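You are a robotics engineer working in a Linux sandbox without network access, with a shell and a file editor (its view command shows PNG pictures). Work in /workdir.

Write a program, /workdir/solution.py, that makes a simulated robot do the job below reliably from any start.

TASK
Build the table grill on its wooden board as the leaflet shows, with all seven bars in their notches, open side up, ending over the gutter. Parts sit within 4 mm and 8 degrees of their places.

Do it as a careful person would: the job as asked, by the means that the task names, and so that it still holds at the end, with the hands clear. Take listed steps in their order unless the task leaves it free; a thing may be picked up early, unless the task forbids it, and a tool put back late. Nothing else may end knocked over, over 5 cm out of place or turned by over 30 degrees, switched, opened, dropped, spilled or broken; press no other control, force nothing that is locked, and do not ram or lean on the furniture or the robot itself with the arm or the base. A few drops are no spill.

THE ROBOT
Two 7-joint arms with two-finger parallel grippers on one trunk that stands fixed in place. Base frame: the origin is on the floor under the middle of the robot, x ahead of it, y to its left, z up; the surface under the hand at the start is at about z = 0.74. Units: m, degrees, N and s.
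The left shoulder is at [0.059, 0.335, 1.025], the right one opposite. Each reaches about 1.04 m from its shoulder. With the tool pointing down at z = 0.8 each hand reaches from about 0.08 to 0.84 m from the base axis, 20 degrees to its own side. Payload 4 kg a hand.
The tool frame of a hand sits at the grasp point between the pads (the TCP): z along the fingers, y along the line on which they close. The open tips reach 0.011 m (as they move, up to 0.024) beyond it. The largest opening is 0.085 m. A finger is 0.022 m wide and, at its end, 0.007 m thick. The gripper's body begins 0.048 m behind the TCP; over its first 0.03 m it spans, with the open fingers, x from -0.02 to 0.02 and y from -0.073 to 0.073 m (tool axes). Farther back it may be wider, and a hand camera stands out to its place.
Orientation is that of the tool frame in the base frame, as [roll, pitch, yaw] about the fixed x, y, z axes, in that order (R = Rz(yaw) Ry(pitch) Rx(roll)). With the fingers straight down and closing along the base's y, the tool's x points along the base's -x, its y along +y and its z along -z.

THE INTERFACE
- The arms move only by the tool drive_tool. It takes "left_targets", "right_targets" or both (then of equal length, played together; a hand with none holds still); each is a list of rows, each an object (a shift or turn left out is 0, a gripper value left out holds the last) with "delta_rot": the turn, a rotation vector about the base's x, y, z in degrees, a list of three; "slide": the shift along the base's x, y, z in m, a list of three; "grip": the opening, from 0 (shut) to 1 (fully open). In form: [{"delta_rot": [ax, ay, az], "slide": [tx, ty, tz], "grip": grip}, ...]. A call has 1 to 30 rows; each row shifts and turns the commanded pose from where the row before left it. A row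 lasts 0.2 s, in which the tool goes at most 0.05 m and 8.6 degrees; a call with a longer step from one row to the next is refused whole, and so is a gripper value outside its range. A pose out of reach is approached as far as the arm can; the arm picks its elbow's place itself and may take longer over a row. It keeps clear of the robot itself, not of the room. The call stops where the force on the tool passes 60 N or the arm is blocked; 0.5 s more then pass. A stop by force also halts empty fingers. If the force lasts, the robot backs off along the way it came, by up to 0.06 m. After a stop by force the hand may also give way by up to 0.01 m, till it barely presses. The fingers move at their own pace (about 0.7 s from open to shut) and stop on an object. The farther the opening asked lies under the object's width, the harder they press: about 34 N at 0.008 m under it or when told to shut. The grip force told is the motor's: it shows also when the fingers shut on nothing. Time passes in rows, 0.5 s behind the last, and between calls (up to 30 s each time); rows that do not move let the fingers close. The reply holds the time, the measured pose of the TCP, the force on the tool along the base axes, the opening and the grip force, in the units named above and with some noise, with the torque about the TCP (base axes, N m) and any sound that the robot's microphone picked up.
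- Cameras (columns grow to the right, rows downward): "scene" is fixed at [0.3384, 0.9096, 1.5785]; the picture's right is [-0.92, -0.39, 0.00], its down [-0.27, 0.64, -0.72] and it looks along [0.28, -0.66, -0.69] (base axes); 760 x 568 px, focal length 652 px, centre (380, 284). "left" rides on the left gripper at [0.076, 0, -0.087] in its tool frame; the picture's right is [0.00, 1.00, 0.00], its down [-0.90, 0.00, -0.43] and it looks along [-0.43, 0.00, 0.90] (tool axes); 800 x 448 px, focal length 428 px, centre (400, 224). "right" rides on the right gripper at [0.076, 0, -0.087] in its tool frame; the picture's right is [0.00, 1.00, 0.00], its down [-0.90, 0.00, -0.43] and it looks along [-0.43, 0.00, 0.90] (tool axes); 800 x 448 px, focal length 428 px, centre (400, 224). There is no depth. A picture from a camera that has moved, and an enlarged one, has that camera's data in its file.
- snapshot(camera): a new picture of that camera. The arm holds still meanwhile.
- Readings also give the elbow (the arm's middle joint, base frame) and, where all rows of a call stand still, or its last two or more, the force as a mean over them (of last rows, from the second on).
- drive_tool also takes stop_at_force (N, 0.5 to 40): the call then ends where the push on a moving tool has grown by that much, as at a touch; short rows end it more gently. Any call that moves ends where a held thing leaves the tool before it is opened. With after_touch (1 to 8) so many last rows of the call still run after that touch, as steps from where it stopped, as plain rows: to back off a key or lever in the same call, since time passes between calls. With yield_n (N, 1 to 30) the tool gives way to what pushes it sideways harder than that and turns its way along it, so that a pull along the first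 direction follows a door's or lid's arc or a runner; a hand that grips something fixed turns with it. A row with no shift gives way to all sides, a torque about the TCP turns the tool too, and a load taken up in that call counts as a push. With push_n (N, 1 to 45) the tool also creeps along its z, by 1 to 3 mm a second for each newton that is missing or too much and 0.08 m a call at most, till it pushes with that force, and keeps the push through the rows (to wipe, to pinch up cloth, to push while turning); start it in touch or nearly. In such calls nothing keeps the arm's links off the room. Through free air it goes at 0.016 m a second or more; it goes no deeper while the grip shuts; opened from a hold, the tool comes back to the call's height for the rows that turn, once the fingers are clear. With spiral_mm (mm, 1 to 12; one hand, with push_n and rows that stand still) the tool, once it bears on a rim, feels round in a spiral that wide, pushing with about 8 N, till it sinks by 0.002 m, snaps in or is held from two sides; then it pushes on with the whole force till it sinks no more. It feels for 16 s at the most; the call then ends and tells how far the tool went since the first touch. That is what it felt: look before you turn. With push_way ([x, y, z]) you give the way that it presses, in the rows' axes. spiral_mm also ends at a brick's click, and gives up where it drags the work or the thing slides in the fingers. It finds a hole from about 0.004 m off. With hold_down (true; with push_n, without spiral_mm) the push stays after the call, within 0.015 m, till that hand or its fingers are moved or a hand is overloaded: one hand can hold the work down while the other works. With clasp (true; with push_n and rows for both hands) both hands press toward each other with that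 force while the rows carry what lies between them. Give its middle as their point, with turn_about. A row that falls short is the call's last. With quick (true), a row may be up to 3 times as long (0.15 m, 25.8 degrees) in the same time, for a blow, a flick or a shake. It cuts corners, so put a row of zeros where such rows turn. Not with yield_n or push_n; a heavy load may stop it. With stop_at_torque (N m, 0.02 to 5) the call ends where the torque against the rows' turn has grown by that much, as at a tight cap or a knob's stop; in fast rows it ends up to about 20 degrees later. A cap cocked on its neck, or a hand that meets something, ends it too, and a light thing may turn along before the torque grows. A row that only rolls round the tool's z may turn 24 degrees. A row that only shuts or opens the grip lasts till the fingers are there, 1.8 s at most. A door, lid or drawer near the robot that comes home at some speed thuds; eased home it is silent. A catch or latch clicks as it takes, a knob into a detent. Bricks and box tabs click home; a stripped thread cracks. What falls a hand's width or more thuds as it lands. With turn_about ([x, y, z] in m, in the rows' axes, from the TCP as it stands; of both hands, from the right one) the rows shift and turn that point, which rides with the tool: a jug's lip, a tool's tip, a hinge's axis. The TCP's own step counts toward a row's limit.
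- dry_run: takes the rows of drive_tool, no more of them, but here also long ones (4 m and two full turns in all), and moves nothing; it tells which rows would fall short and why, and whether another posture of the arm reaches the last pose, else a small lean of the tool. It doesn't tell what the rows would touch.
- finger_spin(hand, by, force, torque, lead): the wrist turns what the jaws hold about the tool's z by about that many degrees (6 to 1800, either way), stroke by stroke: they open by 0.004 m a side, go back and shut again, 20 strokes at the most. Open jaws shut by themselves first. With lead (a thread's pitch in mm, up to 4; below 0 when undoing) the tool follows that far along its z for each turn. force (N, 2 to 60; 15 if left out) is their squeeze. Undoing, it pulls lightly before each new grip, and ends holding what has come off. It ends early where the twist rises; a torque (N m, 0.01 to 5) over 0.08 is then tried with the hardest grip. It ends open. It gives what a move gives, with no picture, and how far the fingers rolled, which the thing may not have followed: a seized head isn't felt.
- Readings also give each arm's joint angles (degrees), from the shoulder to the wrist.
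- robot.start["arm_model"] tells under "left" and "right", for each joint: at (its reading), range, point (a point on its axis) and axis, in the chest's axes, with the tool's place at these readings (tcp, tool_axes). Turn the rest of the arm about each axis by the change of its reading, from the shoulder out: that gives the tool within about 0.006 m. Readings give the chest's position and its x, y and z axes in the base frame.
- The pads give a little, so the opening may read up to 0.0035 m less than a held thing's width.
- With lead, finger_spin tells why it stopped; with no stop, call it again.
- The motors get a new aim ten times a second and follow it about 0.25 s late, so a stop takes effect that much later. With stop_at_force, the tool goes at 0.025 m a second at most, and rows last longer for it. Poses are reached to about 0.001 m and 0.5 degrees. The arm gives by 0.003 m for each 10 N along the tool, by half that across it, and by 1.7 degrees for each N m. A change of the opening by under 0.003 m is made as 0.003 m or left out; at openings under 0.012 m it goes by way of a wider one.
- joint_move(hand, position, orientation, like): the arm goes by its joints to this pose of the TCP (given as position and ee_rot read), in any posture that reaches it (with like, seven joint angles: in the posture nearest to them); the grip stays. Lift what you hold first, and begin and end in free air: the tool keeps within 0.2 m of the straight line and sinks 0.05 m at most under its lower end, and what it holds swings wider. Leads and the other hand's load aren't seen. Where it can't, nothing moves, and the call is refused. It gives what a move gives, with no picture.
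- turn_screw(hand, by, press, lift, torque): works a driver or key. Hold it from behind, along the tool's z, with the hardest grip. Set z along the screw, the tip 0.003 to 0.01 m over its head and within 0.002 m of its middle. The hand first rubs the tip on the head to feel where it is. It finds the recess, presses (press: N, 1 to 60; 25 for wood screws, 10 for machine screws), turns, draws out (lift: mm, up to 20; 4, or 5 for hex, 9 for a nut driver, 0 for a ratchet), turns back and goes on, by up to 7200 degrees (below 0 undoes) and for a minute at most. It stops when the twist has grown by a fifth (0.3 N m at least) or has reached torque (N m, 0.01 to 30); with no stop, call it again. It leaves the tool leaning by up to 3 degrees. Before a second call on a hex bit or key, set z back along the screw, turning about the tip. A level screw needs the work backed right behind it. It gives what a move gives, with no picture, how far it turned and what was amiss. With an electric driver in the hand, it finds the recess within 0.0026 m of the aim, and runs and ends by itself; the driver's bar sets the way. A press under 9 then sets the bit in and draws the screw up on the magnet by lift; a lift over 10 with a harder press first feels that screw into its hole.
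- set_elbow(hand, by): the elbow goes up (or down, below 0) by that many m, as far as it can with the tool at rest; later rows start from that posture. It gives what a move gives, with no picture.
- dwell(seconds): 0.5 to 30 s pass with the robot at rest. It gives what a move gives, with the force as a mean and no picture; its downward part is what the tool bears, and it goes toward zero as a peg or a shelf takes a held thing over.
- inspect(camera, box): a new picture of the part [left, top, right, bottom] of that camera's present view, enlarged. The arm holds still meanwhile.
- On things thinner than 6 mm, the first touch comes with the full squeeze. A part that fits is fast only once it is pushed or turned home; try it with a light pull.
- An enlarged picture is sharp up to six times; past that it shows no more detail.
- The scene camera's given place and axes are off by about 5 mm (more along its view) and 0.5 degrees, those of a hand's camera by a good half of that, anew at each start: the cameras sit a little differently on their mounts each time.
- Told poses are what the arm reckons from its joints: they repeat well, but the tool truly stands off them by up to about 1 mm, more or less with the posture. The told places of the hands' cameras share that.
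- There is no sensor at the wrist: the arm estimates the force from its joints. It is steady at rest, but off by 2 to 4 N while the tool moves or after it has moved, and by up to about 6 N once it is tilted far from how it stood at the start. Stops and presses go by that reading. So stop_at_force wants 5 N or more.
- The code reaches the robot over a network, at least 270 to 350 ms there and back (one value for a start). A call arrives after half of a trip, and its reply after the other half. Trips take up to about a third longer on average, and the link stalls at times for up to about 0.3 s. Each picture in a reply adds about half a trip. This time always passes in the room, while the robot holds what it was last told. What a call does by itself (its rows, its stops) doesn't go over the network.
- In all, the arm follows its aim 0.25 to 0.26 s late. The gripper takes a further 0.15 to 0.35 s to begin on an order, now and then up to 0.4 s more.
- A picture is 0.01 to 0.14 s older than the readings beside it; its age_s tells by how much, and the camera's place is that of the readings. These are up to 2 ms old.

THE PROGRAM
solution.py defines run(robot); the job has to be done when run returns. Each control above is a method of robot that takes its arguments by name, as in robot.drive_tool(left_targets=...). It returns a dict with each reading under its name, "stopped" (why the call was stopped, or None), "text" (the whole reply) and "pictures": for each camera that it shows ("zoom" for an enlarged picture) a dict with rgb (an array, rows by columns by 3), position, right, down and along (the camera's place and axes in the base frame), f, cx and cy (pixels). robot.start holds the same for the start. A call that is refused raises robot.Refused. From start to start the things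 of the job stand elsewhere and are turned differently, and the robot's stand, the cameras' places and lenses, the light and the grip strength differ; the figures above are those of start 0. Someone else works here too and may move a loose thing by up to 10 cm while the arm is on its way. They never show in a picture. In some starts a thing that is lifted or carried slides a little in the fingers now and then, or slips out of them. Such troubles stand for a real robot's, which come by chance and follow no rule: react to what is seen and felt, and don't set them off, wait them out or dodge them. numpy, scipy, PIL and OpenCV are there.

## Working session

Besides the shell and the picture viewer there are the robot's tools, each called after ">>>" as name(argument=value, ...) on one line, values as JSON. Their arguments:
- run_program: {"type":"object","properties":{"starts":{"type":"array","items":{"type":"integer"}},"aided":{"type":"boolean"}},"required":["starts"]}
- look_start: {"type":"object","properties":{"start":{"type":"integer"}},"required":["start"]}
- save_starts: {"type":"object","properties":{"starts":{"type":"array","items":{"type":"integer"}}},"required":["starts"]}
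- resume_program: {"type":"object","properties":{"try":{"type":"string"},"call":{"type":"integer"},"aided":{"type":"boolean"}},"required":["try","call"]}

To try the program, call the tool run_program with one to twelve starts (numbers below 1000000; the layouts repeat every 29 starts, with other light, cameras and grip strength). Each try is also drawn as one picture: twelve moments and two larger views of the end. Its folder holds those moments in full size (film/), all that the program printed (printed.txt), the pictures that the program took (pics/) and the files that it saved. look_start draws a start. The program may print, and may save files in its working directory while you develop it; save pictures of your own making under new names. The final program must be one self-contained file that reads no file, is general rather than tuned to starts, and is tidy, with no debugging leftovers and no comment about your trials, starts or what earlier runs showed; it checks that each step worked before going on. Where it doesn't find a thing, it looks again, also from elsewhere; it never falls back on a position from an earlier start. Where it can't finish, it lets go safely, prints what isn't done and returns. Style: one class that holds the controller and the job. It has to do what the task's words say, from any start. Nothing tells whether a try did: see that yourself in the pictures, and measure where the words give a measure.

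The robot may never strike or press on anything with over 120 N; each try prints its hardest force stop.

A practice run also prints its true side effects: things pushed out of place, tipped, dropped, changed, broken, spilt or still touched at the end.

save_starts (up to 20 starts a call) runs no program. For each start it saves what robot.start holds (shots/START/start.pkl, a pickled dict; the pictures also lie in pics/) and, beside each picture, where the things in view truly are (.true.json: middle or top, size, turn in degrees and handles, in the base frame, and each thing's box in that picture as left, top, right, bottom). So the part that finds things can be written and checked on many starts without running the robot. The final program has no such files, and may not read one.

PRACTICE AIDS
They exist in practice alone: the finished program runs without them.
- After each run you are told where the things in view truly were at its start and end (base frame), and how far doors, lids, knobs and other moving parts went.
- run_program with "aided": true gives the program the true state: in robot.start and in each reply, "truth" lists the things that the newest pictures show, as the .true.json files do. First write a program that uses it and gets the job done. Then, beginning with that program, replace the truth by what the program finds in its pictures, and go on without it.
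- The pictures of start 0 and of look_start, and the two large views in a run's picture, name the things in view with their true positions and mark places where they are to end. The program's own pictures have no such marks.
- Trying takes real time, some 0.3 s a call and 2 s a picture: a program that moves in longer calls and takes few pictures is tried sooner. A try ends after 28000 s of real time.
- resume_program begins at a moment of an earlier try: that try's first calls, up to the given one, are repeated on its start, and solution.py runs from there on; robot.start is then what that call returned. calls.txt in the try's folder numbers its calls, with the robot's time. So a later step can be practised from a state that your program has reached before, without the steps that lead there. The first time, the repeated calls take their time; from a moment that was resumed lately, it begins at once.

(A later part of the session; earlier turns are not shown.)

```bash
cd /workdir && cat src/p3_find.py
```

```text
# ---------------------------------------------------------------- finding things on the table

CELL, LAYER = 0.002, 0.004
GRID_X, GRID_Y = np.arange(0.26, 1.1, CELL), np.arange(-0.74, 0.82, CELL)
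STEEL, WARM, ODD, WHITE = range(BINS, BINS + 4)
COLOURS = dict(board=WARM, pan=ODD, leaflet=WHITE, ember=ODD, gutter=ODD, full_rack=ODD, rail=STEEL, bar=STEEL, leg=STEEL)
RESTS = dict(leg=[LEVEL, LYING], bar=[LEVEL, ON_SIDE, UPSIDE_DOWN, turn("x", 56)], gutter=[LEVEL, ON_SIDE, UPSIDE_DOWN],
             rail=[ON_SIDE])


def ramp(value, low, high):
    return np.clip((value - low) / (high - low), 0, 1)


def colour_maps(view):
    """For each pixel how like steel it is, how much warmer than the table, how unlike the table and how white."""
    smooth = cv2.GaussianBlur(view.rgb.astype(np.float32), (0, 0), 1.0)
    warmth, light = np.log((smooth[..., 0] + 14) / (smooth[..., 2] + 14)), smooth[..., 1]
    wood = (light > np.median(light)) & (warmth > 0.2)
    warmth, light = (image / np.median(image[wood] if wood.any() else image) for image in (warmth, light))
    grey, warm = ramp(warmth, 0.75, 0.45), ramp(warmth, 1.25, 1.6)
    narrow = ramp(light / cv2.morphologyEx(light + 0.02, cv2.MORPH_CLOSE, np.ones((35, 35), np.uint8)), 0.75, 0.45)
    return [np.maximum(grey, narrow * (1 - warm)), warm, np.max([grey, warm, ramp(light, 0.75, 0.5)], 0),
            grey * ramp(light, 0.6, 0.9)]


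def clue_maps(view):
    """The view's nearness to edges (by direction, less what clutter gives) and its colours."""
    edges = (cv2.LUT(distances, nearness(2.0, 0.6)) for distances in view.distances)
    maps = itertools.chain((image - 0.5 * cv2.blur(image, (61, 61)) for image in edges), colour_maps(view))
    return np.array([(255 * image.clip(0, 1)).astype(np.uint8) for image in maps])


def uncovered(view, blockers):
    """Which of the view's pixels show none of these shapes."""
    clear = np.ones(view.rgb.shape[:2], np.uint8)
    for shape, pose in view.blockers + blockers:
        for piece in shape.pieces:
            points = carry(inverse(view.eye) @ pose, piece)
            if points[:, 2].min() > 0.02:
                cv2.fillConvexPoly(clear, cv2.convexHull(project(view, points).astype(np.int32)), 0)
    clear[[0, -1]] = clear[:, [0, -1]] = 0
    return cv2.erode(clear, np.ones((5, 5), np.uint8))


def clues_at(layers, height, xs=GRID_X, ys=GRID_Y):
    """The views' clues, brought to a level grid at this height and averaged: [kind of clue, x, y]."""
    total = np.zeros((BINS + 4, len(xs), len(ys)), np.uint16)
    seen = np.zeros(total.shape[1:], np.float32)
    angles = np.arange(BINS) * np.pi / BINS
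    for view, maps, clear in layers:
        back = inverse(view.eye)
        points = carry(back, np.stack(np.broadcast_arrays(xs[::8, None], ys[::8], height), -1))
        rough = project(view, points)
        inside = np.argwhere(((rough > -40) & (rough < view.size + 40)).all(-1))
        if not len(inside):
            continue
        area = tuple(slice(8 * low, 8 * high + 1) for low, high in zip(inside.min(0), inside.max(0)))
        points = carry(back, np.stack(np.broadcast_arrays(xs[area[0], None], ys[area[1]], height), -1))
        column, row = np.moveaxis(np.rint(project(view, points)).clip(0, view.size - 1).astype(np.int32), -1, 0)
        weight = clear[row, column]
        flat, slope = row * view.size[0] + column, (points[::8, ::8, :2] / points[::8, ::8, 2:]).astype(np.float32)
        for k, way in enumerate(np.c_[-np.sin(angles), np.cos(angles), 0 * angles] @ back[:3, :3].T):
            along = way[:2] - slope * way[2]
            bins = np.rint(np.arctan2(-along[..., 0], along[..., 1]) / np.pi * BINS).astype(np.int32) % BINS
            bins = cv2.resize(bins, flat.shape[::-1], interpolation=cv2.INTER_NEAREST)
            total[(k,) + area] += maps.ravel()[bins * clear.size + flat] * weight
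        total[(slice(BINS, None),) + area] += maps[BINS:, row, column] * weight
        seen[area] += weight
    return (total / (seen + 0.3)).astype(np.uint8)


def resting(kind, axes):
    """The shape's pose when it lies on the table's origin with these axes."""
    return shift(z=TABLE - carry(axes, SHAPES[kind].hull)[:, 2].min()) @ axes


def template(shape, pose):
    """What the shape shows from above: points on its edges with their directions, and points on its top."""
    eye = frame((0, 0, 3), DOWN)
    above = SimpleNamespace(eye=eye, f=1000, centre=np.zeros(2) + 500, size=np.zeros(2) + 1000, blockers=[])
    index, _, weights = visible_edges(above, shape, inverse(eye) @ pose, [])
    ceiling = carry(pose, shape.hull)[:, 2].min() + 0.085
    low = carry(pose, shape.points[index])[:, 2] < ceiling
    index, weights = index[low], weights[low]
    ways = shape.tangents[index] @ pose[:3, :3].T
    angles = np.arctan2(-ways[:, 0], ways[:, 1])
    bins = np.rint(angles / np.pi * BINS).astype(int) % BINS
    chance = weights ** 2 / np.sqrt(np.bincount(bins, weights ** 2)[bins] + 10)
    pick = np.searchsorted(np.cumsum(chance), (np.arange(72) + 0.5) / 72 * chance.sum())
    inner = carry(pose, shape.inner)
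    top = inner[~hidden(carry(inverse(eye), inner + 3 * MM * UP), shape, inverse(eye) @ pose)
                & (inner[:, 2] < ceiling)]
    return carry(pose, shape.points[index[pick]]), angles[pick], top[:24]


def candidates(clues, kind, pose, yaws, area):
    """The poses, turned and shifted over the area, at which the clues speak most for the thing, with their scores."""
    points, angles, top = template(SHAPES[kind], pose)
    margin = int(np.linalg.norm(np.vstack([points, top])[:, :2], axis=1).max() / CELL) + 2
    best, best_yaw = (np.zeros(area.shape, np.float32) for _ in range(2))

    def gather(spots, channels, yaw):
        total = np.zeros(np.add(best.shape, 2 * margin), np.uint16)
        for (i, j), z, channel in zip(margin - np.rint(carry(turn("z", yaw), spots)[:, :2] / CELL).astype(int),
                                      spots[:, 2], channels):
            total[i:i + len(GRID_X), j:j + len(GRID_Y)] += clues(round((z - TABLE) / LAYER))[channel]
        return total[margin:-margin, margin:-margin] / np.float32(255 * len(spots))

    for yaw in yaws:
        score = gather(points, np.rint((angles / np.pi + yaw / 180) * BINS).astype(int) % BINS, yaw)
        if kind in COLOURS:
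            score *= 0.04 + gather(top, [COLOURS[kind]] * len(top), yaw)
        best_yaw[score > best] = yaw
        np.maximum(best, score, out=best)
    peaks = np.argwhere((best == cv2.dilate(best, np.ones((7, 7), np.uint8))) & (best > 0.06) & area)
    peaks = peaks[np.argsort(-best[tuple(peaks.T)])[:80]]
    return [(best[i, j], shift(GRID_X[i], GRID_Y[j]) @ turn("z", best_yaw[i, j]) @ pose) for i, j in peaks]


def table_area(views):
    """Which cells of the grid lie on the table: the hull of the largest patch of bare wood."""
    layers = [(view, 255 - view.clues, uncovered(view, [])) for view in views]
    bare = cv2.morphologyEx((clues_at(layers, TABLE)[ODD] > 140).astype(np.uint8), cv2.MORPH_OPEN, np.ones((3, 3)))
    patches = cv2.findContours(cv2.dilate(bare, np.ones((7, 7))), cv2.RETR_EXTERNAL, cv2.CHAIN_APPROX_SIMPLE)[0]
    area = np.zeros(bare.shape, np.uint8)
    if patches:
        cv2.fillConvexPoly(area, cv2.convexHull(max(patches, key=cv2.contourArea)), 1)
    return cv2.erode(area, np.ones((7, 7))) > 0


def yaws_for(kind, axes):
    if kind == "leg":
        return [0] if axes is LEVEL else range(0, 180, 10)
    if kind == "leaflet":
        return range(-135, -44, 2)
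    return range(0, 360 if kind == "pan" or axes is ON_SIDE else 180, 3)


def thing_at(kind, pose, score=1.0):
    return SimpleNamespace(kind=kind, pose=pose, score=score, seat=None, fetched=False, fallen=False)


def outlines(things):
    return [(SHAPES[thing.kind], thing.pose) for thing in things]


def overlaps(kind, pose, things, slack=0.0):
    """Whether a thing at this pose would reach into one of the things, by more than errors (and slack, in mm) explain."""
    return any(gap(SOLIDS[kind], pose, SOLIDS[thing.kind], thing.pose, 0) / MM + slack
               < (-1.2 if thing.kind in ("pan", "ember", "gutter", "rail", "leaflet") else -3) for thing in things)


def find(views, wanted, known, area, height=0.0):
    """Up to wanted[kind] things of each kind that rest this high over the area, clear of all other things."""
    layers = [(view, view.clues, uncovered(view, outlines(known))) for view in views]
    clues = lru_cache(None)(lambda level: clues_at(layers, TABLE + LAYER * level))
    queue = [(-score, 0, kind, pose, score) for kind in wanted if wanted[kind]
             for axes in RESTS.get(kind, [LEVEL])[:2 if kind == "leg" else 1]
             for score, pose in candidates(clues, kind, shift(z=height) @ resting(kind, axes), yaws_for(kind, axes), area)]
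    found = []
    while queue:
        queue.sort(key=lambda entry: -entry[0])
        rank, fitted, kind, pose, score = queue.pop()
        if sum(thing.kind == kind for thing in found) == wanted[kind] or -rank < 0.07:
            continue
        if overlaps(kind, pose, known + found, 0 if fitted else 1.3):
            continue
        if fitted:
            found.append(thing_at(kind, pose, -rank))
        else:
            result = fit_pose(views, SHAPES[kind], pose, spread(3, 3, yaw=2), outlines(known + found), frame(pose[:3, 3]))
            queue.append((-score * ramp(result.quality, 0.2, 0.55), 1, kind, result.pose, score))
    return found


# ---------------------------------------------------------------- finding a part that has fallen

SLOPES = (0, -3, 3, -6, 6, -10, 10, -15, 15, -21, 21, -28, 28, -36, 36)
FOOTPRINTS = dict(leg=[(LEVEL, 4, 4), (LYING, 44, 4)], pan=[(LEVEL, 240, 150)], ember=[(LEVEL, 160, 74)],
                  gutter=[(LEVEL, 212, 16), (ON_SIDE, 212, 12)], rail=[(ON_SIDE, 240, 24), (LEVEL, 230, 2)], bar=[(LEVEL, 152, 4)])
FALL_ROLLS = dict(gutter=range(0, 360, 90), bar=(0, 56, 90, 135, 180, -135, -90, -56))


def relief(things, xs=GRID_X, ys=GRID_Y):
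    """How high the things reach over each cell of a grid."""
    heights = np.full((len(xs), len(ys)), TABLE, np.float32)
    pieces = [carry(thing.pose, piece) for thing in things for piece in SOLIDS[thing.kind].pieces]
    for corners in sorted(pieces, key=lambda corners: corners[:, 2].max()):
        cells = (corners[:, 1::-1] - (ys[0], xs[0])) / CELL
        cv2.fillConvexPoly(heights, cv2.convexHull(np.rint(cells).astype(np.int32)), corners[:, 2].max())
    return heights


def discount(view, things):
    """Gives the view clues in which the edges of these things count for nothing."""
    known = np.ones(view.distances.shape, np.uint8)
    for k, (shape, pose) in enumerate(outlines(things)):
        seen = inverse(view.eye) @ pose
        index, normals, _ = visible_edges(view, shape, seen, outlines(things[:k] + things[k + 1:]))
        columns, rows = np.rint(project(view, carry(seen, shape.points[index]))).astype(int).T
        for aside in (-1.3, 0, 1.3):
            known[np.rint(np.arctan2(normals[:, 1], normals[:, 0]) / np.pi * BINS + aside).astype(int) % BINS, rows, columns] = 0
    view.news = np.array([cv2.distanceTransform(image, cv2.DIST_L2, 3) > 4 for image in known])
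    view.clues = clue_maps(view)
    view.clues[:BINS] *= view.news


def landing(heights, length, width, tilts):
    """For each cell, how high the middle of a plate (mm) comes to rest over it, and with which of the tilts."""
    u, v = CELL * np.indices(heights.shape, np.float32)
    levels = []
    for tilt in tilts:
        plane = (-tilt[0, 2] / tilt[2, 2] * u - tilt[1, 2] / tilt[2, 2] * v).astype(np.float32)
        plate = np.ones([int(size * MM / CELL) | 1 for size in (length * tilt[0, 0], width * tilt[1, 1])], np.uint8)
        levels.append(cv2.dilate(heights - plane, plate) + plane)
    return np.min(levels, 0), np.argmin(levels, 0)


def perches(views, kind, things, around, reach):
    """The poses in which a part would lie on the things near this place and that the clues speak for, the best first."""
    shape = SHAPES[kind]
    half = int((reach + np.linalg.norm(shape.high - shape.low) / 2 + 0.03) / CELL)
    xs, ys = (middle + CELL * np.arange(-half, half + 1) for middle in around[:2])
    heights, layers = relief(things, xs, ys), [(view, view.clues, uncovered(view, [])) for view in views]
    volume = np.array([clues_at(layers, z, xs, ys) for z in np.arange(TABLE, min(heights.max(), TABLE + 0.15) + 0.08, LAYER)])
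    cells = np.argwhere(np.hypot(*np.indices(heights.shape) - half) * CELL < reach)
    strides, entries = np.array(volume.strides)[[2, 3, 0]], []
    for axes, length, width in FOOTPRINTS[kind]:
        hull = carry(axes, shape.hull)
        rest = shift(y=-(hull[:, 1].min() + hull[:, 1].max()) / 2 * (kind != "pan"), z=-hull[:, 2].min()) @ axes
        points, angles, top = template(shape, rest)
        tilts = np.array([turn(axis, slope) for axis in "yx"[:1 + (width > 50)] for slope in SLOPES[:None if length > 10 else 1]])
        for yaw in yaws_for(kind, axes):
            spin = turn("z", yaw)
            turned = cv2.warpAffine(heights, cv2.getRotationMatrix2D((half, half), yaw, 1), heights.shape,
                                    flags=cv2.INTER_NEAREST | cv2.WARP_INVERSE_MAP, borderMode=cv2.BORDER_REPLICATE)
            level, tilt = (image[tuple(cells.T)] for image in landing(turned, length, width, tilts))
            spots = np.c_[np.rint((cells - half) @ spin[:2, :2].T) + half, (level - TABLE) / LAYER]
            channels = np.r_[np.rint((angles / np.pi + yaw / 180) * BINS) % BINS, [COLOURS[kind]] * len(top)]
            offsets = np.rint([carry(spin @ each, np.vstack([points, top])) / (CELL, CELL, LAYER) for each in tilts]) @ strides
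            offsets = (offsets + channels * volume.strides[1]).astype(np.int32)
            clues = volume.take((np.rint(spots) @ strides).astype(np.int32)[:, None] + offsets[tilt], mode="clip")
            scores = clues[:, :len(points)].mean(1) / 255 * (0.2 + clues[:, len(points):].mean(1) / 255)
            entries += [(scores[k], shift(xs[int(spots[k, 0])], ys[int(spots[k, 1])], level[k]) @ spin @ tilts[tilt[k]] @ rest)
                        for k in np.argsort(-scores)[:150]]
    seen = []
    for score, pose in sorted(entries, key=lambda entry: -entry[0]):
        if all(apart(kind, pose, other) > 0.007 for other in seen):
            seen.append(pose)
            yield pose


def apart(kind, pose, other):
    """About how far the part's outline at one pose lies from that at the other."""
    a, b = (carry(each, SHAPES[kind].hull) for each in (pose, other))
    return np.linalg.norm(a[:, None] - b, axis=-1).min(1).mean()


def evidence(views, shape, pose, blockers):
    """How much new edge the pictures show where the shape has edges, less how much they lack."""
    terms = [(view, shape, lambda x, seen=inverse(view.eye) @ pose: seen, blockers) for view in views]
    total = 0.0
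    for edges in visible_lines(terms, np.zeros(1), [0]):
        match = edge_match(edges, edges.pixels) - 0.35
        columns, rows = np.rint(edges.pixels).astype(int).T
        total += edges.weights @ np.where(edges.view.news[edges.bins, rows, columns], match, np.minimum(match, 0))
    return total


def rolled(kind, pose):
    """The part at this place with each of its sides up."""
    middle = frame((SHAPES[kind].low + SHAPES[kind].high) / 2)
    return [pose @ middle @ turn("x", roll) @ inverse(middle) for roll in FALL_ROLLS.get(kind, [0])]


def likeliest(views, kind, poses, things, sigma):
    """The part's fits from these poses, the one with most evidence first."""
    fits = [fit_pose(views, SHAPES[kind], pose, sigma, outlines(things), frame(middle_of(kind, pose), pose[:3, :3])) for pose in poses]
    for seen in fits:
        seen.evidence = evidence(views, SHAPES[kind], seen.pose, outlines(things))
    return sorted(fits, key=lambda seen: -seen.evidence)


def find_fallen(views, kind, things, around, guesses):
    """The best fit of a part that lies any way up near this place, also on other things."""
    for view in views:
        discount(view, things)
    poses = guesses + list(itertools.islice(perches(views, kind, things, around, 0.13), 12))
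    sigma = spread(3, 3, 3, *dict(leg=(5, 5, 0), pan=(2, 2, 2), ember=(3, 2, 2)).get(kind, (8, 2, 2)))
    fits = likeliest(views, kind, poses, things, sigma)
    return likeliest(views, kind, [pose for seen in fits[:2] for pose in rolled(kind, seen.pose)], things, sigma)[0]
```

```bash
cd /workdir && cat src/p4_arms.py
```

```text
# ---------------------------------------------------------------- the arms' reach

SIDE = dict(left=1, right=-1)
OTHER = dict(left="right", right="left")
SHOULDER = {hand: np.array([0.059, 0.335 * side, 1.025]) for hand, side in SIDE.items()}
UPPER_ARM, FOREARM, WRIST, SPAN = 0.4208, 0.3143, 0.3095, 0.722
DOWN = np.diag([-1.0, 1.0, -1.0])
MOUNT = frame((0.076, 0, -0.087), np.array([(0, 1, 0), (-0.903, 0, -0.42964), (-0.42964, 0, 0.903)]).T)


def wrist_of(hand, poses):
    """Where the wrist stands, seen from the shoulder."""
    return poses[..., :3, 3] - WRIST * poses[..., :3, 2] - SHOULDER[hand]


def yaw_of(hand, poses):
    """The yaw in the middle of the last joint's range, and how far the tool is turned from it."""
    x, z = poses[..., :3, 0], poses[..., :3, 2]
    level = x + x[..., 2:] / (1.0001 - z[..., 2:]) * z
    wrist = wrist_of(hand, poses)
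    middle = np.degrees(np.arctan2(wrist[..., 1], wrist[..., 0])) - 20 * SIDE[hand] + 180
    return middle, (np.degrees(np.arctan2(-level[..., 1], -level[..., 0])) - middle + 180) % 360 - 180


def strain(hand, poses):
    """How near tool poses are to the arm's limits: about 0 at ease, about 1 near one, infinite beyond."""
    wrist = wrist_of(hand, poses)
    span, way = np.linalg.norm(wrist, axis=-1, keepdims=True), unit(wrist)
    along = (UPPER_ARM ** 2 - FOREARM ** 2 + span ** 2) / (2 * span)
    elbow = along * way + np.sqrt(np.maximum(UPPER_ARM ** 2 - along ** 2, 0)) * unit(UP - way[..., 2:] * way)
    bend = np.degrees(np.arccos((unit(wrist - elbow) * poses[..., :3, 2]).sum(-1).clip(-1, 1)))
    shoulder = np.degrees(np.arctan2((elbow[..., :2] * unit(wrist[..., :2])).sum(-1), elbow[..., 2]))
    lean = np.degrees(np.arccos(-poses[..., 2, 2].clip(-1, 1)))
    across = -SIDE[hand] * poses[..., 1, 3]
    shares = np.array([(span[..., 0] - 0.68) / (SPAN - 0.68), (bend - 95) / 18, (35 - bend) / 22, (25 - shoulder) / 18,
                       lean / 62, (np.abs(yaw_of(hand, poses)[1]) - 90) / 58, across / 0.2]).clip(0)
    return np.where(shares.max(0) > 1, np.inf, (shares ** 2).sum(0))


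def to_posture(hand, pose, last_joint=0.0):
    """A tool pose as its position, its lean (two angles) and its yaw, counted as the last joint turns."""
    way = pose[:3, 2]
    lean = unit((way[1], -way[0], 0)) * np.degrees(np.arccos(np.clip(-way[2], -1, 1)))
    middle, yaw = yaw_of(hand, pose)
    return np.r_[pose[:3, 3], lean[:2], middle + yaw + 360 * np.round((-SIDE[hand] * last_joint - yaw) / 360)]


def from_posture(posture):
    return twist(np.r_[posture[:3], np.radians(posture[3:5]), 0]) @ turn("z", posture[5]) @ frame(axes=DOWN)


def between(start, end, step=0.04, angle=7.0):
    """The poses of a straight move between two postures, from the first step to the end."""
    way = end - start
    count = int(np.ceil(max(np.linalg.norm(way[:3]) / step, np.linalg.norm(way[3:]) / angle, 1e-6)))
    return [from_posture(start + way * k / count) for k in range(1, count + 1)]


def within_reach(hand, pose):
    """The pose, drawn level towards the shoulder as far as the arm needs."""
    wrist = wrist_of(hand, pose)
    excess = np.linalg.norm(wrist[:2]) - np.sqrt(SPAN ** 2 - wrist[2] ** 2)
    return shift(*-max(excess, 0) * unit(wrist[:2])) @ pose


def aimed(eye, target, side):
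    """The tool pose that points the hand's camera from eye at target, with the camera on this side of the hand."""
    along = unit(np.subtract(target, eye))
    right = unit(np.cross(along, side))
    return frame(eye, np.c_[right, np.cross(along, right), along]) @ inverse(MOUNT)


SIGHTS = np.array([aimed((0, 0, 0), turn("yz", (slant, bearing))[:3, :3] @ -UP, turn("z", side)[:3, 0]) for slant in (0, 12, 24, 36)
                   for bearing in range(0, 360, 30 if slant else 360) for side in range(0, 360, 20)])


def viewpoint(hand, target, distance, way, near):
    """An easy tool pose, turned much as the pose near, whose camera looks at the target about along this way."""
    poses, along = SIGHTS.copy(), (SIGHTS @ MOUNT)[:, :3, 2]
    poses[:, :3, 3] += target - distance * along
    costs = (np.minimum(strain(hand, poses), 9 + 30 * np.linalg.norm(wrist_of(hand, poses), axis=1))
             + 30 * (1 - along @ unit(way)) + np.abs(yaw_of(hand, poses)[1] - yaw_of(hand, near)[1]) / 100)
    return poses[np.argmin(costs)]


def rows_along(start, poses):
    return [dict(slide=(b[:3, 3] - a[:3, 3]).tolist(), delta_rot=rotation_between(a, b).tolist())
            for a, b in zip([start] + poses, poses)]


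# ---------------------------------------------------------------- grasps

def site(point, width, bites, cost=0.0, roll=0, tilts=range(-60, 61, 10)):
    """A place to grip (mm) from above, or from a side turned by roll; bites are how far the tips pass it."""
    return SimpleNamespace(pose=shift(*np.multiply(point, MM)) @ turn("x", roll) @ frame(axes=DOWN), width=width,
                           bites=bites, cost=cost, tilts=tilts)


SLIGHT = range(-40, 41, 20)
SITES = dict(
    leg=[site((0, 0, 8), 19, (14, 7)),
         site((0, 0, 10), 19, (4, 2, 0.5), 0.5, tilts=(-55, -50, -45, -40, -35, 35, 40, 45, 50, 55))]
    + [site((0, 0, z), 19, (7.5, 5, 3), 0.5 + z / 15, tilts=(-90, 90)) for z in (0, 3, 14)]
    + [site((x, 0, 0), 64, (5.5,), abs(x) / 8, 90, (0,)) for x in (0, -4, 4, -8, 8)],
    pan=[site((x, y, z), 3, (24, 16), cost + abs(x) / 25) for x in (0, -20, 20) for y, z, cost in ((-78.7, 44, 0), (78.7, 74, 0.3))],
    ember=[site((x, y, 18), 3, (11, 6), abs(x) / 40) for x in (0, -20, 20) for y in (-40.5, 40.5)],
    gutter=[site((x, y, 15), 2.5, (9, 6, 3), abs(x) / 50) for x in (0, -20, 20, -36, 36, -50, 50) for y in (-11.75, 11.75)]
    + [site((x, 0, 10), width, (bite, 2), abs(x) / 50, roll, SLIGHT) for x in (0, -48, 48)
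       for roll, width, bite in ((0, 26, 7), (90, 20, 11), (-90, 20, 11), (180, 26, 7))],
    rail=[site((x, 0, 22), 4, (12, 6, 0), (x / 50) ** 2) for x in (0, -16.5, 16.5, -33, 33, -49.5, 49.5, -82.5, 82.5)]
    + [site((x, 0, 17.5), 35, (0.6,), (x / 50) ** 2, roll, (0,)) for x in (-16.5, 16.5, -49.5, 49.5) for roll in (-90, 90)],
    bar=[site((x, 0, 11), 16, (5.5, 3.5, 1.5, -0.5), (x / 40) ** 2) for x in (0, -12, 12, -24, 24, -36, 36, -50, 50, -64, 64)]
    + [site((x, 0, 8), 16, (6.5, 3.5, 1), (x / 40) ** 2, roll, SLIGHT) for x in (0, -24, 24, -45, 45) for roll in (-90, 90, 180)])
SYMMETRIES = {kind: np.array([LEVEL, turn("z", 180)]) for kind in SITES}
SYMMETRIES.update(pan=np.array([LEVEL]),
                  leg=np.array([end @ turn("z", yaw) for end in (LEVEL, UPSIDE_DOWN) for yaw in range(0, 360, 15)]))
HAND_BOXES = MM * np.array([[(-20, -75, -70), (20, 75, 25)], [(-59, -75, -350), (98, 75, -70)]])
ROLLS = np.array([0, -7, 7, -12, 12, -17, 17, -22, 22, -27, 27])
MEETINGS = np.array([shift(x, y, z) @ turn("zyx", (yaw, lean, roll)) for x in (0.45, 0.58) for y in (0, -0.1, 0.1)
                     for z in (0.96, 1.04) for yaw in (0, -30, 30) for lean in (0, -25) for roll in (0, -15, 15)])


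@lru_cache(None)
def grasps_of(kind):
    """The ways to hold a part: the tool's poses in the part's frame, with their widths and costs.

    A hand may also come with a roll, to which the pads then turn the part; rolls holds these turns.
    The gutter is best held so that the hand's camera sees one of its ends.
    """
    ways = [(spot, spot.pose @ turn("z", flip) @ turn("y", tilt) @ shift(z=(bite - tip_reach(spot.width)) * MM), rank)
            for spot in SITES[kind] for flip in ((0,) if kind == "leg" else (0, 180)) for tilt in spot.tilts
            for rank, bite in enumerate(spot.bites)]
    turns = np.array([turn("x", roll) for roll in ROLLS[:dict(leg=1, pan=1, rail=3).get(kind)]])
    pivots = [shift(z=0.008) if kind == "rail" else spot.pose for spot, _, _ in ways]
    spare = np.array([(spot.bites[rank] - min(spot.bites)) / spot.width for spot, _, rank in ways])
    angles = np.abs(ROLLS[:len(turns)])
    poses = np.array([pose for _, pose, _ in ways])
    ends = np.array([carry(inverse(pose @ MOUNT), box(-114, 114, 0, 0, 15, 15) * MM) for pose in poses])
    blind = (kind == "gutter") & (np.abs(ends[..., 1]) > 0.46 * ends[..., 2]).all(1)
    return SimpleNamespace(poses=poses, widths=[spot.width for spot, _, _ in ways],
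                           costs=np.array([spot.cost + 0.25 * rank for spot, _, rank in ways]) + 1.5 * blind,
                           rolls=np.array([pivot @ turns @ inverse(pivot) for pivot in pivots]),
                           roll_costs=np.where(np.sin(angles * DEG) / 2 <= spare[:, None], 0.2 * angles, np.inf))


def room_for(pose, opening, things, most=0.012):
    """How far a hand at this pose and opening (mm) stays from the things."""
    return min([most] + [gap(gripper_shape(round(opening)), pose, SOLIDS[thing.kind], thing.pose, most) for thing in things])


def near_hand(pose, things, most):
    """The things that may come this near to an open hand at this pose."""
    back = inverse(pose)
    hulls = [carry(back @ thing.pose, SOLIDS[thing.kind].hull) for thing in things]
    return [thing for thing, hull in zip(things, hulls)
            if any((hull.min(0) < high + most).all() and (hull.max(0) > low - most).all() for low, high in HAND_BOXES)]


def lowest(shape, poses):
    return (poses[..., 2, :3] @ shape.hull.T).min(-1) + poses[..., 2, 3]


def crowding(pose, width, spares, part, things):
    """The cost of a hand's nearness to things as it comes down, opens and shuts round the part, and the best opening (mm)."""
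    def cost_of(room):
        return 2 * ramp(room, 0.008, 0) ** 2 + 4 * max(-room / MM, 0) if room > -2.5 * MM else np.inf

    best, things = (np.inf, None), near_hand(pose, things, 0.02)
    shut = cost_of(room_for(pose, width, things)) if lowest(gripper_shape(round(width)), pose) > TABLE + MM else np.inf
    for rank, opening in enumerate(np.add(width, spares)):
        if (0.4 * rank + shut < best[0] and lowest(gripper_shape(round(opening)), pose) > TABLE + MM
                and room_for(pose, opening, [part], MM) > 0.5 * MM):
            cost = shut
            for rise in (0, 0.025):
                if 0.4 * rank + cost < best[0]:
                    cost = max(cost, cost_of(room_for(shift(z=rise) @ pose, opening, things)))
            best = min(best, (0.4 * rank + cost, opening), key=lambda entry: entry[0])
    return best


def options(hand, kind, tools, parts, costs, spares, things):
    """One end of a move. For each grasp it holds a floor under its cost, and finds its easiest tool pose when asked."""
    grasps = grasps_of(kind)
    costs = costs + np.maximum(strain(hand, tools), strain(hand, shift(z=0.02) @ tools)) + grasps.costs[:, None] / 2
    costs[np.abs(tools[..., 2, 1]) > 0.47] = np.inf
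    things = [thing for thing in things if min(np.linalg.norm((parts - thing.pose)[:, :2, 3], axis=1)) < 0.55]

    @lru_cache(None)
    def best(g):
        way = SimpleNamespace(cost=np.inf)
        for k in np.argsort(costs[g]):
            if costs[g, k] >= way.cost:
                break
            extra, opening = crowding(tools[g, k], grasps.widths[g], spares, thing_at(kind, parts[k]), things)
            if costs[g, k] + extra < way.cost:
                way = SimpleNamespace(cost=costs[g, k] + extra, hand=hand, tool=tools[g, k], pose=parts[k], opening=opening,
                                      width=grasps.widths[g], held=inverse(grasps.poses[g]))
        return way

    return SimpleNamespace(hand=hand, floors=costs.min(1), best=best)


def ways_to_take(hand, part, things, whim=0.0):
    """A hand's options to take the part; whim is a random cost, to come upon other ways after a failure."""
    grasps, turns = grasps_of(part.kind), SYMMETRIES[part.kind]
    aligned = (part.pose @ turns[None, :, None] @ grasps.rolls[:, None]).reshape(len(grasps.poses), -1, 4, 4)
    costs = np.tile(grasps.roll_costs, len(turns)) + whim * RANDOM.random((len(aligned), 1))
    costs[lowest(SOLIDS[part.kind], aligned) < lowest(SOLIDS[part.kind], part.pose) - 0.002] = np.inf
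    return options(hand, part.kind, aligned @ grasps.poses[:, None], np.array([part.pose] * aligned.shape[1]), costs,
                   (20, 13, 8, 5), things)


def ways_to_put(hand, kind, places, things):
    """A hand's options to bring a part to one of the places (cost, pose)."""
    ends = np.array([pose @ symmetry for _, pose in places for symmetry in SYMMETRIES[kind]])
    costs = np.repeat([cost for cost, _ in places], len(SYMMETRIES[kind]))
    return options(hand, kind, ends @ grasps_of(kind).poses[:, None], ends, costs, (12, 7, 4), things)


def plan_carry(takes, puts, bound):
    """The easiest move with one hand, if it costs less than bound."""
    plan, floors = None, takes.floors + puts.floors
    for tries, g in enumerate(np.argsort(floors)):
        if floors[g] + 0.02 * tries >= bound:
            break
        if puts.best(g).cost + takes.floors[g] < bound and puts.best(g).cost + takes.best(g).cost < bound:
            bound = takes.best(g).cost + puts.best(g).cost
            plan = SimpleNamespace(cost=bound, take=takes.best(g), put=puts.best(g), meeting=None)
    return plan


def meeting_for(kind, take, put, things):
    """The cost and the part's pose at which one hand best gives it to the other."""
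    a, b = inverse(take.held), inverse(put.held)
    if gap(gripper_shape(round(take.width + 12)), a, gripper_shape(round(put.width + 24)), b, 0.012) < 0.012:
        return np.inf, None
    across = unit(carry(a, -WRIST * UP) - carry(b, -WRIST * UP)) * SIDE[take.hand]
    ahead = unit(np.cross(a[:3, 2] + b[:3, 2], across))
    poses = MEETINGS @ inverse(frame((a + b)[:3, 3] / 2, np.c_[ahead, across, np.cross(ahead, across)]))
    costs = strain(take.hand, poses @ a) + strain(put.hand, poses @ b) + 3 * poses[:, 2, 3]
    for k in np.argsort(costs)[:20]:
        if (min(room_for(poses[k] @ hold, 50, things, 0.04) for hold in (a, b)) >= 0.04
                and all(gap(SOLIDS[kind], poses[k], SOLIDS[thing.kind], thing.pose, 0.04) >= 0.04 for thing in things)):
            return costs[k], poses[k]
    return np.inf, None


def plan_handover(kind, takes, puts, things, bound):
    """The easiest move in which one hand takes a long part and the other puts it, if it costs less than bound."""
    holds, plan = grasps_of(kind).poses, None
    givers, takers = (np.flatnonzero(np.isfinite(ways.floors)) for ways in (takes, puts))
    floors = takes.floors[givers, None] + puts.floors[takers] + 3
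    for back, least in ((-0.015, 0.045), (0.05, 0.08), (0.11, 0.125), (0.25, 0.2)):
        points = holds[:, :3, 3] - back * holds[:, :3, 2]
        floors[np.linalg.norm(points[givers, None] - points[takers], axis=-1) < least] = np.inf
    tries = 0
    for k in np.argsort(floors, None):
        if floors.flat[k] >= bound or tries == 200:
            break
        put = puts.best(takers[k % len(takers)])
        take = takes.best(givers[k // len(takers)]) if put.cost < bound else put
        if take.cost + put.cost + 3 < bound:
            tries += 1
            cost, meeting = meeting_for(kind, take, put, things)
            if take.cost + put.cost + cost < bound:
                bound = take.cost + put.cost + cost
                plan = SimpleNamespace(cost=bound, take=take, put=put, meeting=meeting)
    return plan


def plan_move(part, takes, puts, things, bound):
    """The easiest way to move a part, with each hand's options to take and to put it, if it costs less than bound."""
    plan = None
    for take, put in zip(takes, puts):
        plan = plan_carry(take, put, plan.cost if plan else bound) or plan
    if part.kind in ("gutter", "rail", "bar"):
        for take, put in zip(takes, puts[::-1]):
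            plan = plan_handover(part.kind, take, put, things, plan.cost - 2 if plan else bound) or plan
    if plan:
        plan.part = part
    return plan


def free_spots(part, things, area):
    """Places at which the part could lie on the table with room around it, the nearest first."""
    shape = SOLIDS[part.kind]
    rest = max([LEVEL] + RESTS.get(part.kind, []), key=lambda axes: max(
        (part.pose @ symmetry)[2, :3] @ axes[2, :3] for symmetry in SYMMETRIES[part.kind]))
    room = CELL * cv2.distanceTransform((area & (relief(things) < TABLE + MM)).astype(np.uint8), cv2.DIST_L2, 3)
    cells = np.argwhere(room[::5, ::5] > 0.025) * 5
    cells = cells[(GRID_X[cells[:, 0]] < 0.76) & (np.abs(GRID_Y[cells[:, 1]]) < 0.66)]
    spots = []
    for yaw in range(0, 180 if rest[2, 1] == 0 and part.kind != "pan" else 360, 15):
        pose = turn("z", yaw) @ resting(part.kind, rest)
        body = np.unique(np.rint(carry(pose, shape.probes)[:, :2] / (3 * CELL)).astype(int), axis=0) * 3
        under = (cells[:, None] + body).clip(0, np.subtract(room.shape, 1))
        least = room[under[..., 0], under[..., 1]].min(1)
        for (i, j), margin in zip(cells[least > 0.016], least[least > 0.016]):
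            spot = shift(GRID_X[i], GRID_Y[j]) @ pose
            spots.append((np.linalg.norm((spot - part.pose)[:2, 3]) + 8 * max(0.045 - margin, 0) + max(spot[0, 3] - 0.62, 0), spot))
    chosen = []
    for _, spot in sorted(spots, key=lambda entry: entry[0]):
        if all(np.linalg.norm((spot - other)[:2, 3]) + 0.1 * np.linalg.norm((spot - other)[:2, :3]) > 0.1 for other in chosen):
            chosen.append(spot)
            yield spot
```

```bash
cd /workdir && sed -n 1,330p src/p5_job.py
```

```text
# ---------------------------------------------------------------- the job

STEPS = dict(leg=4, pan=1, ember=1, gutter=1, rail=2, bar=7)
SEATS = dict(leg=[shift(x * MM, y * MM, 0.044) for x, y in HOLES], pan=[shift(z=0.064)], ember=[shift(z=0.003)],
             gutter=[shift(0, -0.0946, 0.027)], rail=[shift(0, y, 0.03) for y in (0.048, -0.048)],
             bar=[shift(x * MM, -0.009, 0.056) @ turn("z", 90) for x in NOTCHES])
ENTRY = dict(leg=0.012, pan=0.012, ember=0.005, gutter=0.012, rail=0.012, bar=0.009)
PLAY = dict(leg=(1, 1), pan=(1.5, 1.5), ember=(2, 2), gutter=(3, 1), rail=(1.5, 1), bar=(0, 1.5))
ENDS = dict(leg=box(0, 0, 0, 0, -32, 0), pan=box(-105, 105, -60, 60, 0, 0), ember=box(-85, 85, -42, 42, 0, 0),
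            gutter=box(-111, 111, -13, 13, 0, 0), rail=box(-123, 123, 0, 0, 8, 8), bar=box(-60, 60, -4, 4, 0, 0))
ENDS = {kind: points * MM for kind, points in ENDS.items()}


class Trouble(Exception):
    """A step did not work as planned."""


class GrillBuilder:
    """Drives the two arms and builds the grill."""

    def __init__(self, robot):
        self.robot, self.state = robot, robot.start
        self.mounts = {hand: MOUNT for hand in HANDS}
        self.things, self.area, self.falls = [], None, {}
        self.parked, self.hold, self.skew, self.setbacks = set(), None, LEVEL, 0

    # ------------------------------------------------------------ moving

    def tool(self, hand):
        angles = self.state[hand + "_ee_rot"]
        return frame(self.state[hand + "_position"], Rotation.from_euler("xyz", angles, degrees=True).as_matrix())

    def opening(self, hand):
        return self.state[hand + "_opening"] / MM

    def posture(self, hand):
        return to_posture(hand, self.tool(hand), self.state[hand + "_joint angles"][6])

    def drive(self, paths, opening=None, **options):
        """Leads the hands through their poses. With options that ask for a stop at a touch, tells if it came."""
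        rows = {hand: rows_along(self.tool(hand), path) for hand, path in paths.items()}
        count = max(map(len, rows.values())) + 1
        for own in rows.values():
            own += [dict(slide=[0, 0, 0]) for _ in range(count - len(own))]
            if opening is not None:
                own[0]["grip"] = min(opening / 85, 1)
        for first in range(0, count, 30):
            self.state = self.robot.drive_tool(**{hand + "_targets": own[first:first + 30] for hand, own in rows.items()},
                                               **options)
            if self.hold and self.opening(self.hold.hand) < 1.3:
                self.lose_hold()
                raise Trouble("the fingers are empty")
            if self.state["stopped"] and not options:
                raise Trouble(self.state["stopped"])
            if self.state["stopped"]:
                return True
        return False

    def off(self, hand, goal):
        """How far the tool is from a pose: in mm, with a degree counted as 2 mm."""
        here = self.tool(hand)
        return max(np.linalg.norm((goal - here)[:3, 3]) / MM, 2 * np.linalg.norm(rotation_between(here, goal)))

    def move(self, hand, goal, step=0.02, opening=None, **options):
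        """A straight move."""
        return self.drive({hand: between(self.posture(hand), to_posture(hand, goal), step, 5.0)}, opening, **options)

    def settle(self, hand, goal):
        """Takes out what is left between the tool and a near pose, as far as the arm's fineness allows."""
        for _ in range(3):
            here = self.tool(hand)
            slide, spin = (goal - here)[:3, 3], rotation_between(here, goal)
            slide, spin = slide * (np.abs(slide) > (0.55 * MM, 0.55 * MM, 0.8 * MM)), spin * (np.abs(spin) > 0.4)
            if not slide.any() and not spin.any():
                break
            self.move(hand, frame(here[:3, 3] + slide, twist(np.r_[slide, spin * DEG])[:3, :3] @ here[:3, :3]), 0.005)
        if self.off(hand, goal) > 4:
            raise Trouble(f"the {hand} hand does not get to its place")

    def stroke(self, hand, height, step, **options):
        """Goes straight up or down to this height."""
        return self.move(hand, shift(z=height - self.tool(hand)[2, 3]) @ self.tool(hand), step, **options)

    def grip(self, hand, opening):
        self.drive({hand: []}, opening)

    def route(self, hand, goal, opening=None, hold=None):
        """The lowest way up, across and down that keeps the hand, and what it holds, clear of all things."""
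        start, end = self.posture(hand), to_posture(hand, goal)
        obstacles = self.others(hold and hold.part)
        shapes = [(gripper_shape(round(each)), LEVEL) for each in {self.opening(hand), opening} - {None}]
        shapes += [(SOLIDS[hold.part.kind], hold.held)] if hold else []
        for height in np.arange(min(start[2], end[2]), 1.3, 0.015):
            a, b = (np.r_[ends[:2], max(height, ends[2]), ends[3:]] for ends in (start, end))
            across = [within_reach(hand, pose) for pose in between(a, b, 0.035, 7.0)]
            if all(lowest(shape, pose @ held) > TABLE + 0.025
                   and all(gap(shape, pose @ held, SOLIDS[thing.kind], thing.pose, 0.025) >= 0.025 for thing in obstacles)
                   for pose in [from_posture(a)] + across for shape, held in shapes):
                break
        up, down = ([within_reach(hand, pose) for pose in between(*ends, 0.025)] if abs(ends[0][2] - ends[1][2]) > MM else []
                    for ends in ((start, a), (b, end)))
        return up + across + down

    def travel(self, hand, goal, opening=None, hold=None):
        """Goes to a pose over everything on the table, with the part that the hand holds."""
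        self.parked.discard(hand)
        goal = within_reach(hand, goal)
        for _ in range(3):
            self.drive({hand: self.route(hand, goal, opening, hold)}, opening)
            self.raise_elbow(hand)
            if self.off(hand, goal) < 6:
                return
        raise Trouble(f"the {hand} hand does not get to its place")

    def raise_elbow(self, hand):
        """Brings an elbow that has wandered to one side back to the top."""
        way = unit(wrist_of(hand, self.tool(hand)))
        elbow = self.state[hand + "_elbow"] - SHOULDER[hand]
        elbow -= (elbow @ way) * way
        if np.linalg.norm(elbow) > 0.1 and unit(elbow) @ unit(UP - way[2] * way) < np.cos(35 * DEG):
            self.state = self.robot.set_elbow(hand=hand, by=0.2)

    def park(self, hand):
        """Takes the hand aside, to where its camera watches the grill."""
        if hand not in self.parked:
            middle, side = self.one("board").pose[:3, 3], SIDE[hand]
            eye = (max(middle[0] - 0.1, 0.52), side * max(0.38, side * middle[1] + 0.45), TABLE + 0.46)
            self.travel(hand, aimed(eye, middle + 0.08 * UP, (0, side, 0)), 85)
            self.parked.add(hand)

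    # ------------------------------------------------------------ looking

    def view_of(self, hand, picture):
        view = make_view(picture, self.tool(hand) @ self.mounts[hand])
        view.hand, view.tool, view.opening = hand, self.tool(hand), self.opening(hand)
        view.blockers = [(gripper_shape(round(self.opening(each)), each != hand), self.tool(each)) for each in HANDS]
        return view

    def look(self, hand):
        return self.view_of(hand, self.robot.snapshot(camera=hand)["pictures"][hand])

    def watch(self, hand):
        """An enlarged view of the grill from the parked hand."""
        return self.view_of(hand, self.robot.inspect(camera=hand, box=[200, 112, 600, 336])["pictures"]["zoom"])

    def one(self, kind):
        return next((thing for thing in self.things if thing.kind == kind), None)

    def others(self, *things):
        return [other for other in self.things if all(other is not thing for thing in things)]

    def fit_fingers(self, views):
        """Finds how each camera sits on its hand, from where it sees the finger pads."""
        for hand in HANDS:
            pads = LEVEL
            for search in (True, False):
                terms = [(view, shape, lambda x, seen=inverse(MOUNT) @ pads: seen @ twist(x), [(cover, view.tool @ pads)])
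                         for view in views if view.hand == hand for shape, cover in [pads_shape(round(view.opening, 1))]]
                bare = [(SimpleNamespace(**{**vars(view), "blockers": [], "eye": view.tool @ MOUNT}), *rest)
                        for view, *rest in terms]
                pads = pads @ twist(fit(bare, spread(4, 3, 4, 0.2, 0.15, 0.2), search))
            self.mounts[hand] = inverse(pads) @ MOUNT
        for view in views:
            view.eye = view.tool @ self.mounts[view.hand]

    def fit_skews(self, views, things):
        """Turns each camera about its fingertips until all views agree on where these things are."""
        def skew(x, hand):
            first = 3 * HANDS.index(hand)
            return twist(np.r_[0, 0, 0, x[first:first + 3]])

        def place(x, k):
            return things[k].pose @ twist((x[6 + 3 * k], x[7 + 3 * k], 0, 0, 0, x[8 + 3 * k]))

        terms = [(view, SHAPES[thing.kind],
                  lambda x, view=view, k=k: inverse(view.tool @ skew(x, view.hand) @ self.mounts[view.hand]) @ place(x, k),
                  outlines(self.others(thing))) for view in views for k, thing in enumerate(things)]
        x = fit(terms, np.r_[np.full(6, 0.4 * DEG), np.tile((2 * MM, 2 * MM, DEG), len(things))], False)
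        for hand in HANDS:
            self.mounts[hand] = skew(x, hand) @ self.mounts[hand]
        for view in views:
            view.eye = view.tool @ self.mounts[view.hand]

    def tour(self):
        """Pictures of the whole table from above, from other places after each setback."""
        views = []
        self.parked.clear()
        back, aside = ((0, 0), (0, 0), (0.05, 0.09), (0.05, -0.09))[self.setbacks % 4]
        for far, left, right in ((0, 0.42, -0.14), (1, 0.42, -0.12), (1, 0.14, -0.42), (0, 0.14, -0.42)):
            x, lean = (0.72, -32) if far else (0.59, 0)
            goals = {hand: from_posture(np.array((x - back, y + aside, 1.055, 0, lean, 180)))
                     for hand, y in zip(HANDS, (left, right))}
            self.drive({hand: self.route(hand, goal, 85) for hand, goal in goals.items()}, 85)
            for hand in HANDS:
                self.raise_elbow(hand)
            views += [self.look(hand) for hand in HANDS]
        return views

    def refit(self, views, thing, sigma, search=True):
        """Fits a thing again near its known pose; sigma holds along and about the base's axes."""
        return fit_pose(views, SHAPES[thing.kind], thing.pose, sigma, outlines(self.others(thing)),
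                        frame(middle_of(thing.kind, thing.pose)), search)

    def survey(self):
        """Finds the grill as far as it is built, and all the things that lie around it."""
        views, first = [], self.area is None
        if first:
            views = [self.view_of(hand, self.robot.start["pictures"][hand]) for hand in HANDS]
            self.drive({hand: [] for hand in HANDS}, 20)
            narrow = [self.look(hand) for hand in HANDS]
        views += self.tour()
        if first:
            self.fit_fingers(views + narrow)
        for view in views:
            view.clues = clue_maps(view)
        if first:
            self.area = table_area(views)
        self.find_grill(views)
        fallen = [part for part in self.loose() if part.fallen]
        self.things = self.others(*fallen)
        for part in fallen:
            self.falls[part.kind] = middle_of(part.kind, part.pose)
            self.hunt(part.kind)
        known = self.things = self.grill() + [part for part in self.loose() if part.fallen]
        for kinds in (("pan", "leaflet"), ("ember", "gutter", "block", "full_rack" if self.lacking("rail") else "rack"),
                      ("rail", "bar", "leg")):
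            self.things = self.things + find(views, {kind: self.lacking(kind) for kind in kinds}, self.things, self.area)
            self.find_racked_rails(views)
        for thing in self.others(*known):
            thing.pose = self.refit(views, thing, spread(1.5, 1.5, yaw=0.7), False).pose
        for kind in STEPS:
            if self.lacking(kind) and not first:
                self.hunt(kind)
        if any(map(self.lacking, STEPS)) and self.setbacks < 3:
            raise Trouble("a part is missing")

    def hunt(self, kind):
        """Looks from four sides for a part near where one of its kind fell, or else at the grill."""
        place = self.falls.get(kind, self.one("board").pose[:3, 3])
        ground = relief(self.things, *(middle + CELL * np.arange(-25, 26) for middle in place[:2]))
        place = np.r_[place[:2], min(ground.mean(), TABLE + 0.12)]
        hand, views = HANDS[int(place[1] < 0)], []
        self.park(OTHER[hand])
        for bearing in np.arange(0, 360, 90) + 30 * self.setbacks:
            way = turn("yz", (24, bearing))[:3, :3] @ -UP
            self.travel(hand, viewpoint(hand, place, 0.34, way, self.tool(hand)), 85)
            views.append(self.look(hand))
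        seats = self.free_seats(kind) if kind == self.to_do()[0] else []
        seen = find_fallen(views, kind, self.things, place, [self.seat_pose(kind, seat) for seat in seats])
        if seen.quality > 0.5 and seen.evidence > 0:
            part = thing_at(kind, seen.pose)
            part.fallen = True
            self.things.append(part)
            for seat in seats:
                if self.sits(part, seat, 0.0025):
                    self.take_as_seated(part, seat)

    def lacking(self, kind):
        return STEPS.get(kind, 1) - sum(thing.kind == kind for thing in self.things)

    def find_grill(self, views):
        """Checks that the grill stands where it stood, or else finds it by its board or its pan."""
        kind, height = ("board", 0.0) if "pan" in self.to_do() else ("pan", SEATS["pan"][0][2, 3])
        base = self.one(kind)
        seen = base and self.refit(views, base, spread(3, 3, yaw=1.5))
        if not seen or seen.quality < 0.4:
            found = find(views, {kind: 1}, [], self.area, height)
            if not found:
                raise Trouble(f"the grill's {kind} is not to be seen")
            seen = found[0]
            if kind == "board" and seen.pose[0, 1] < 0:
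                seen.pose = seen.pose @ turn("z", 180)
        if not base:
            self.things = [seen]
            self.fit_skews(views, self.things)
            seen.pose = self.refit(views, seen, spread(1.5, 1.5, yaw=0.7), False).pose
            return
        motion = seen.pose @ inverse(base.pose)
        for thing in self.grill():
            thing.pose = motion @ thing.pose

    def find_racked_rails(self, views):
        rack = self.one("full_rack")
        if rack:
            rack.kind = "rack"
            rails = [thing_at("rail", rack.pose @ shift(0, y, 0.008)) for y in (0.024, -0.024)]
            for rail in rails:
                seen = fit_pose(views, SHAPES["rail"], rail.pose, spread(3, 1, yaw=0.4), outlines(self.things))
                rail.pose, rail.score = seen.pose, seen.quality
            rails.sort(key=lambda rail: -rail.score)
            self.things += [rail for rail in rails[:self.lacking("rail")] if rail.score > max(0.3, 0.6 * rails[0].score)]

    # ------------------------------------------------------------ the grill

    def base_for(self, kind):
        return self.one("board" if kind in ("leg", "pan") else "pan")

    def seat_pose(self, kind, seat):
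        return self.base_for(kind).pose @ SEATS[kind][seat]

    def grill(self):
        return [thing for thing in self.things if thing.kind == "board" or thing.seat is not None]

    def gauge(self, hand, part, sigmas, pivot, held, skew=None):
        """Measures a part against the grill with both cameras, and puts the grill where this hand finds it.

        What is left of the hand's error comes as skew; that of an earlier gauge near by may be given.
        """
        views = [self.look(hand), self.watch(OTHER[hand])]
        known = LEVEL if skew is None else skew
        views[0].eye = inverse(known) @ views[0].eye
        bases = outlines(thing for thing in self.grill() if thing.kind in ("board", "pan") and thing is not part)
        seen = fit_on_grill(views, bases, SHAPES[part.kind], inverse(known) @ part.pose if held else part.pose, sigmas,
                            pivot, outlines(self.others(part)), held, skew is None)
        if seen.base_quality < 0.3:
            raise Trouble("the grill is not where it was")
        back = known @ inverse(seen.error)
        level = frame(carry(back, pivot[:3, 3]) * (1, 1, 0)) @ turn("z", heading(back)) @ frame(-pivot[:3, 3] * (1, 1, 0))
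        for thing in self.grill():
            thing.pose = level @ thing.pose
        seen.pose, seen.skew = level @ seen.pose, back @ inverse(level)
        return seen

    def loose(self, kind=None):
        return [thing for thing in self.things if thing.kind in STEPS and thing.seat is None and kind in (None, thing.kind)]

    def free_seats(self, kind):
        """The free seats for this kind in the order of filling; for the legs the farthest one first."""
```

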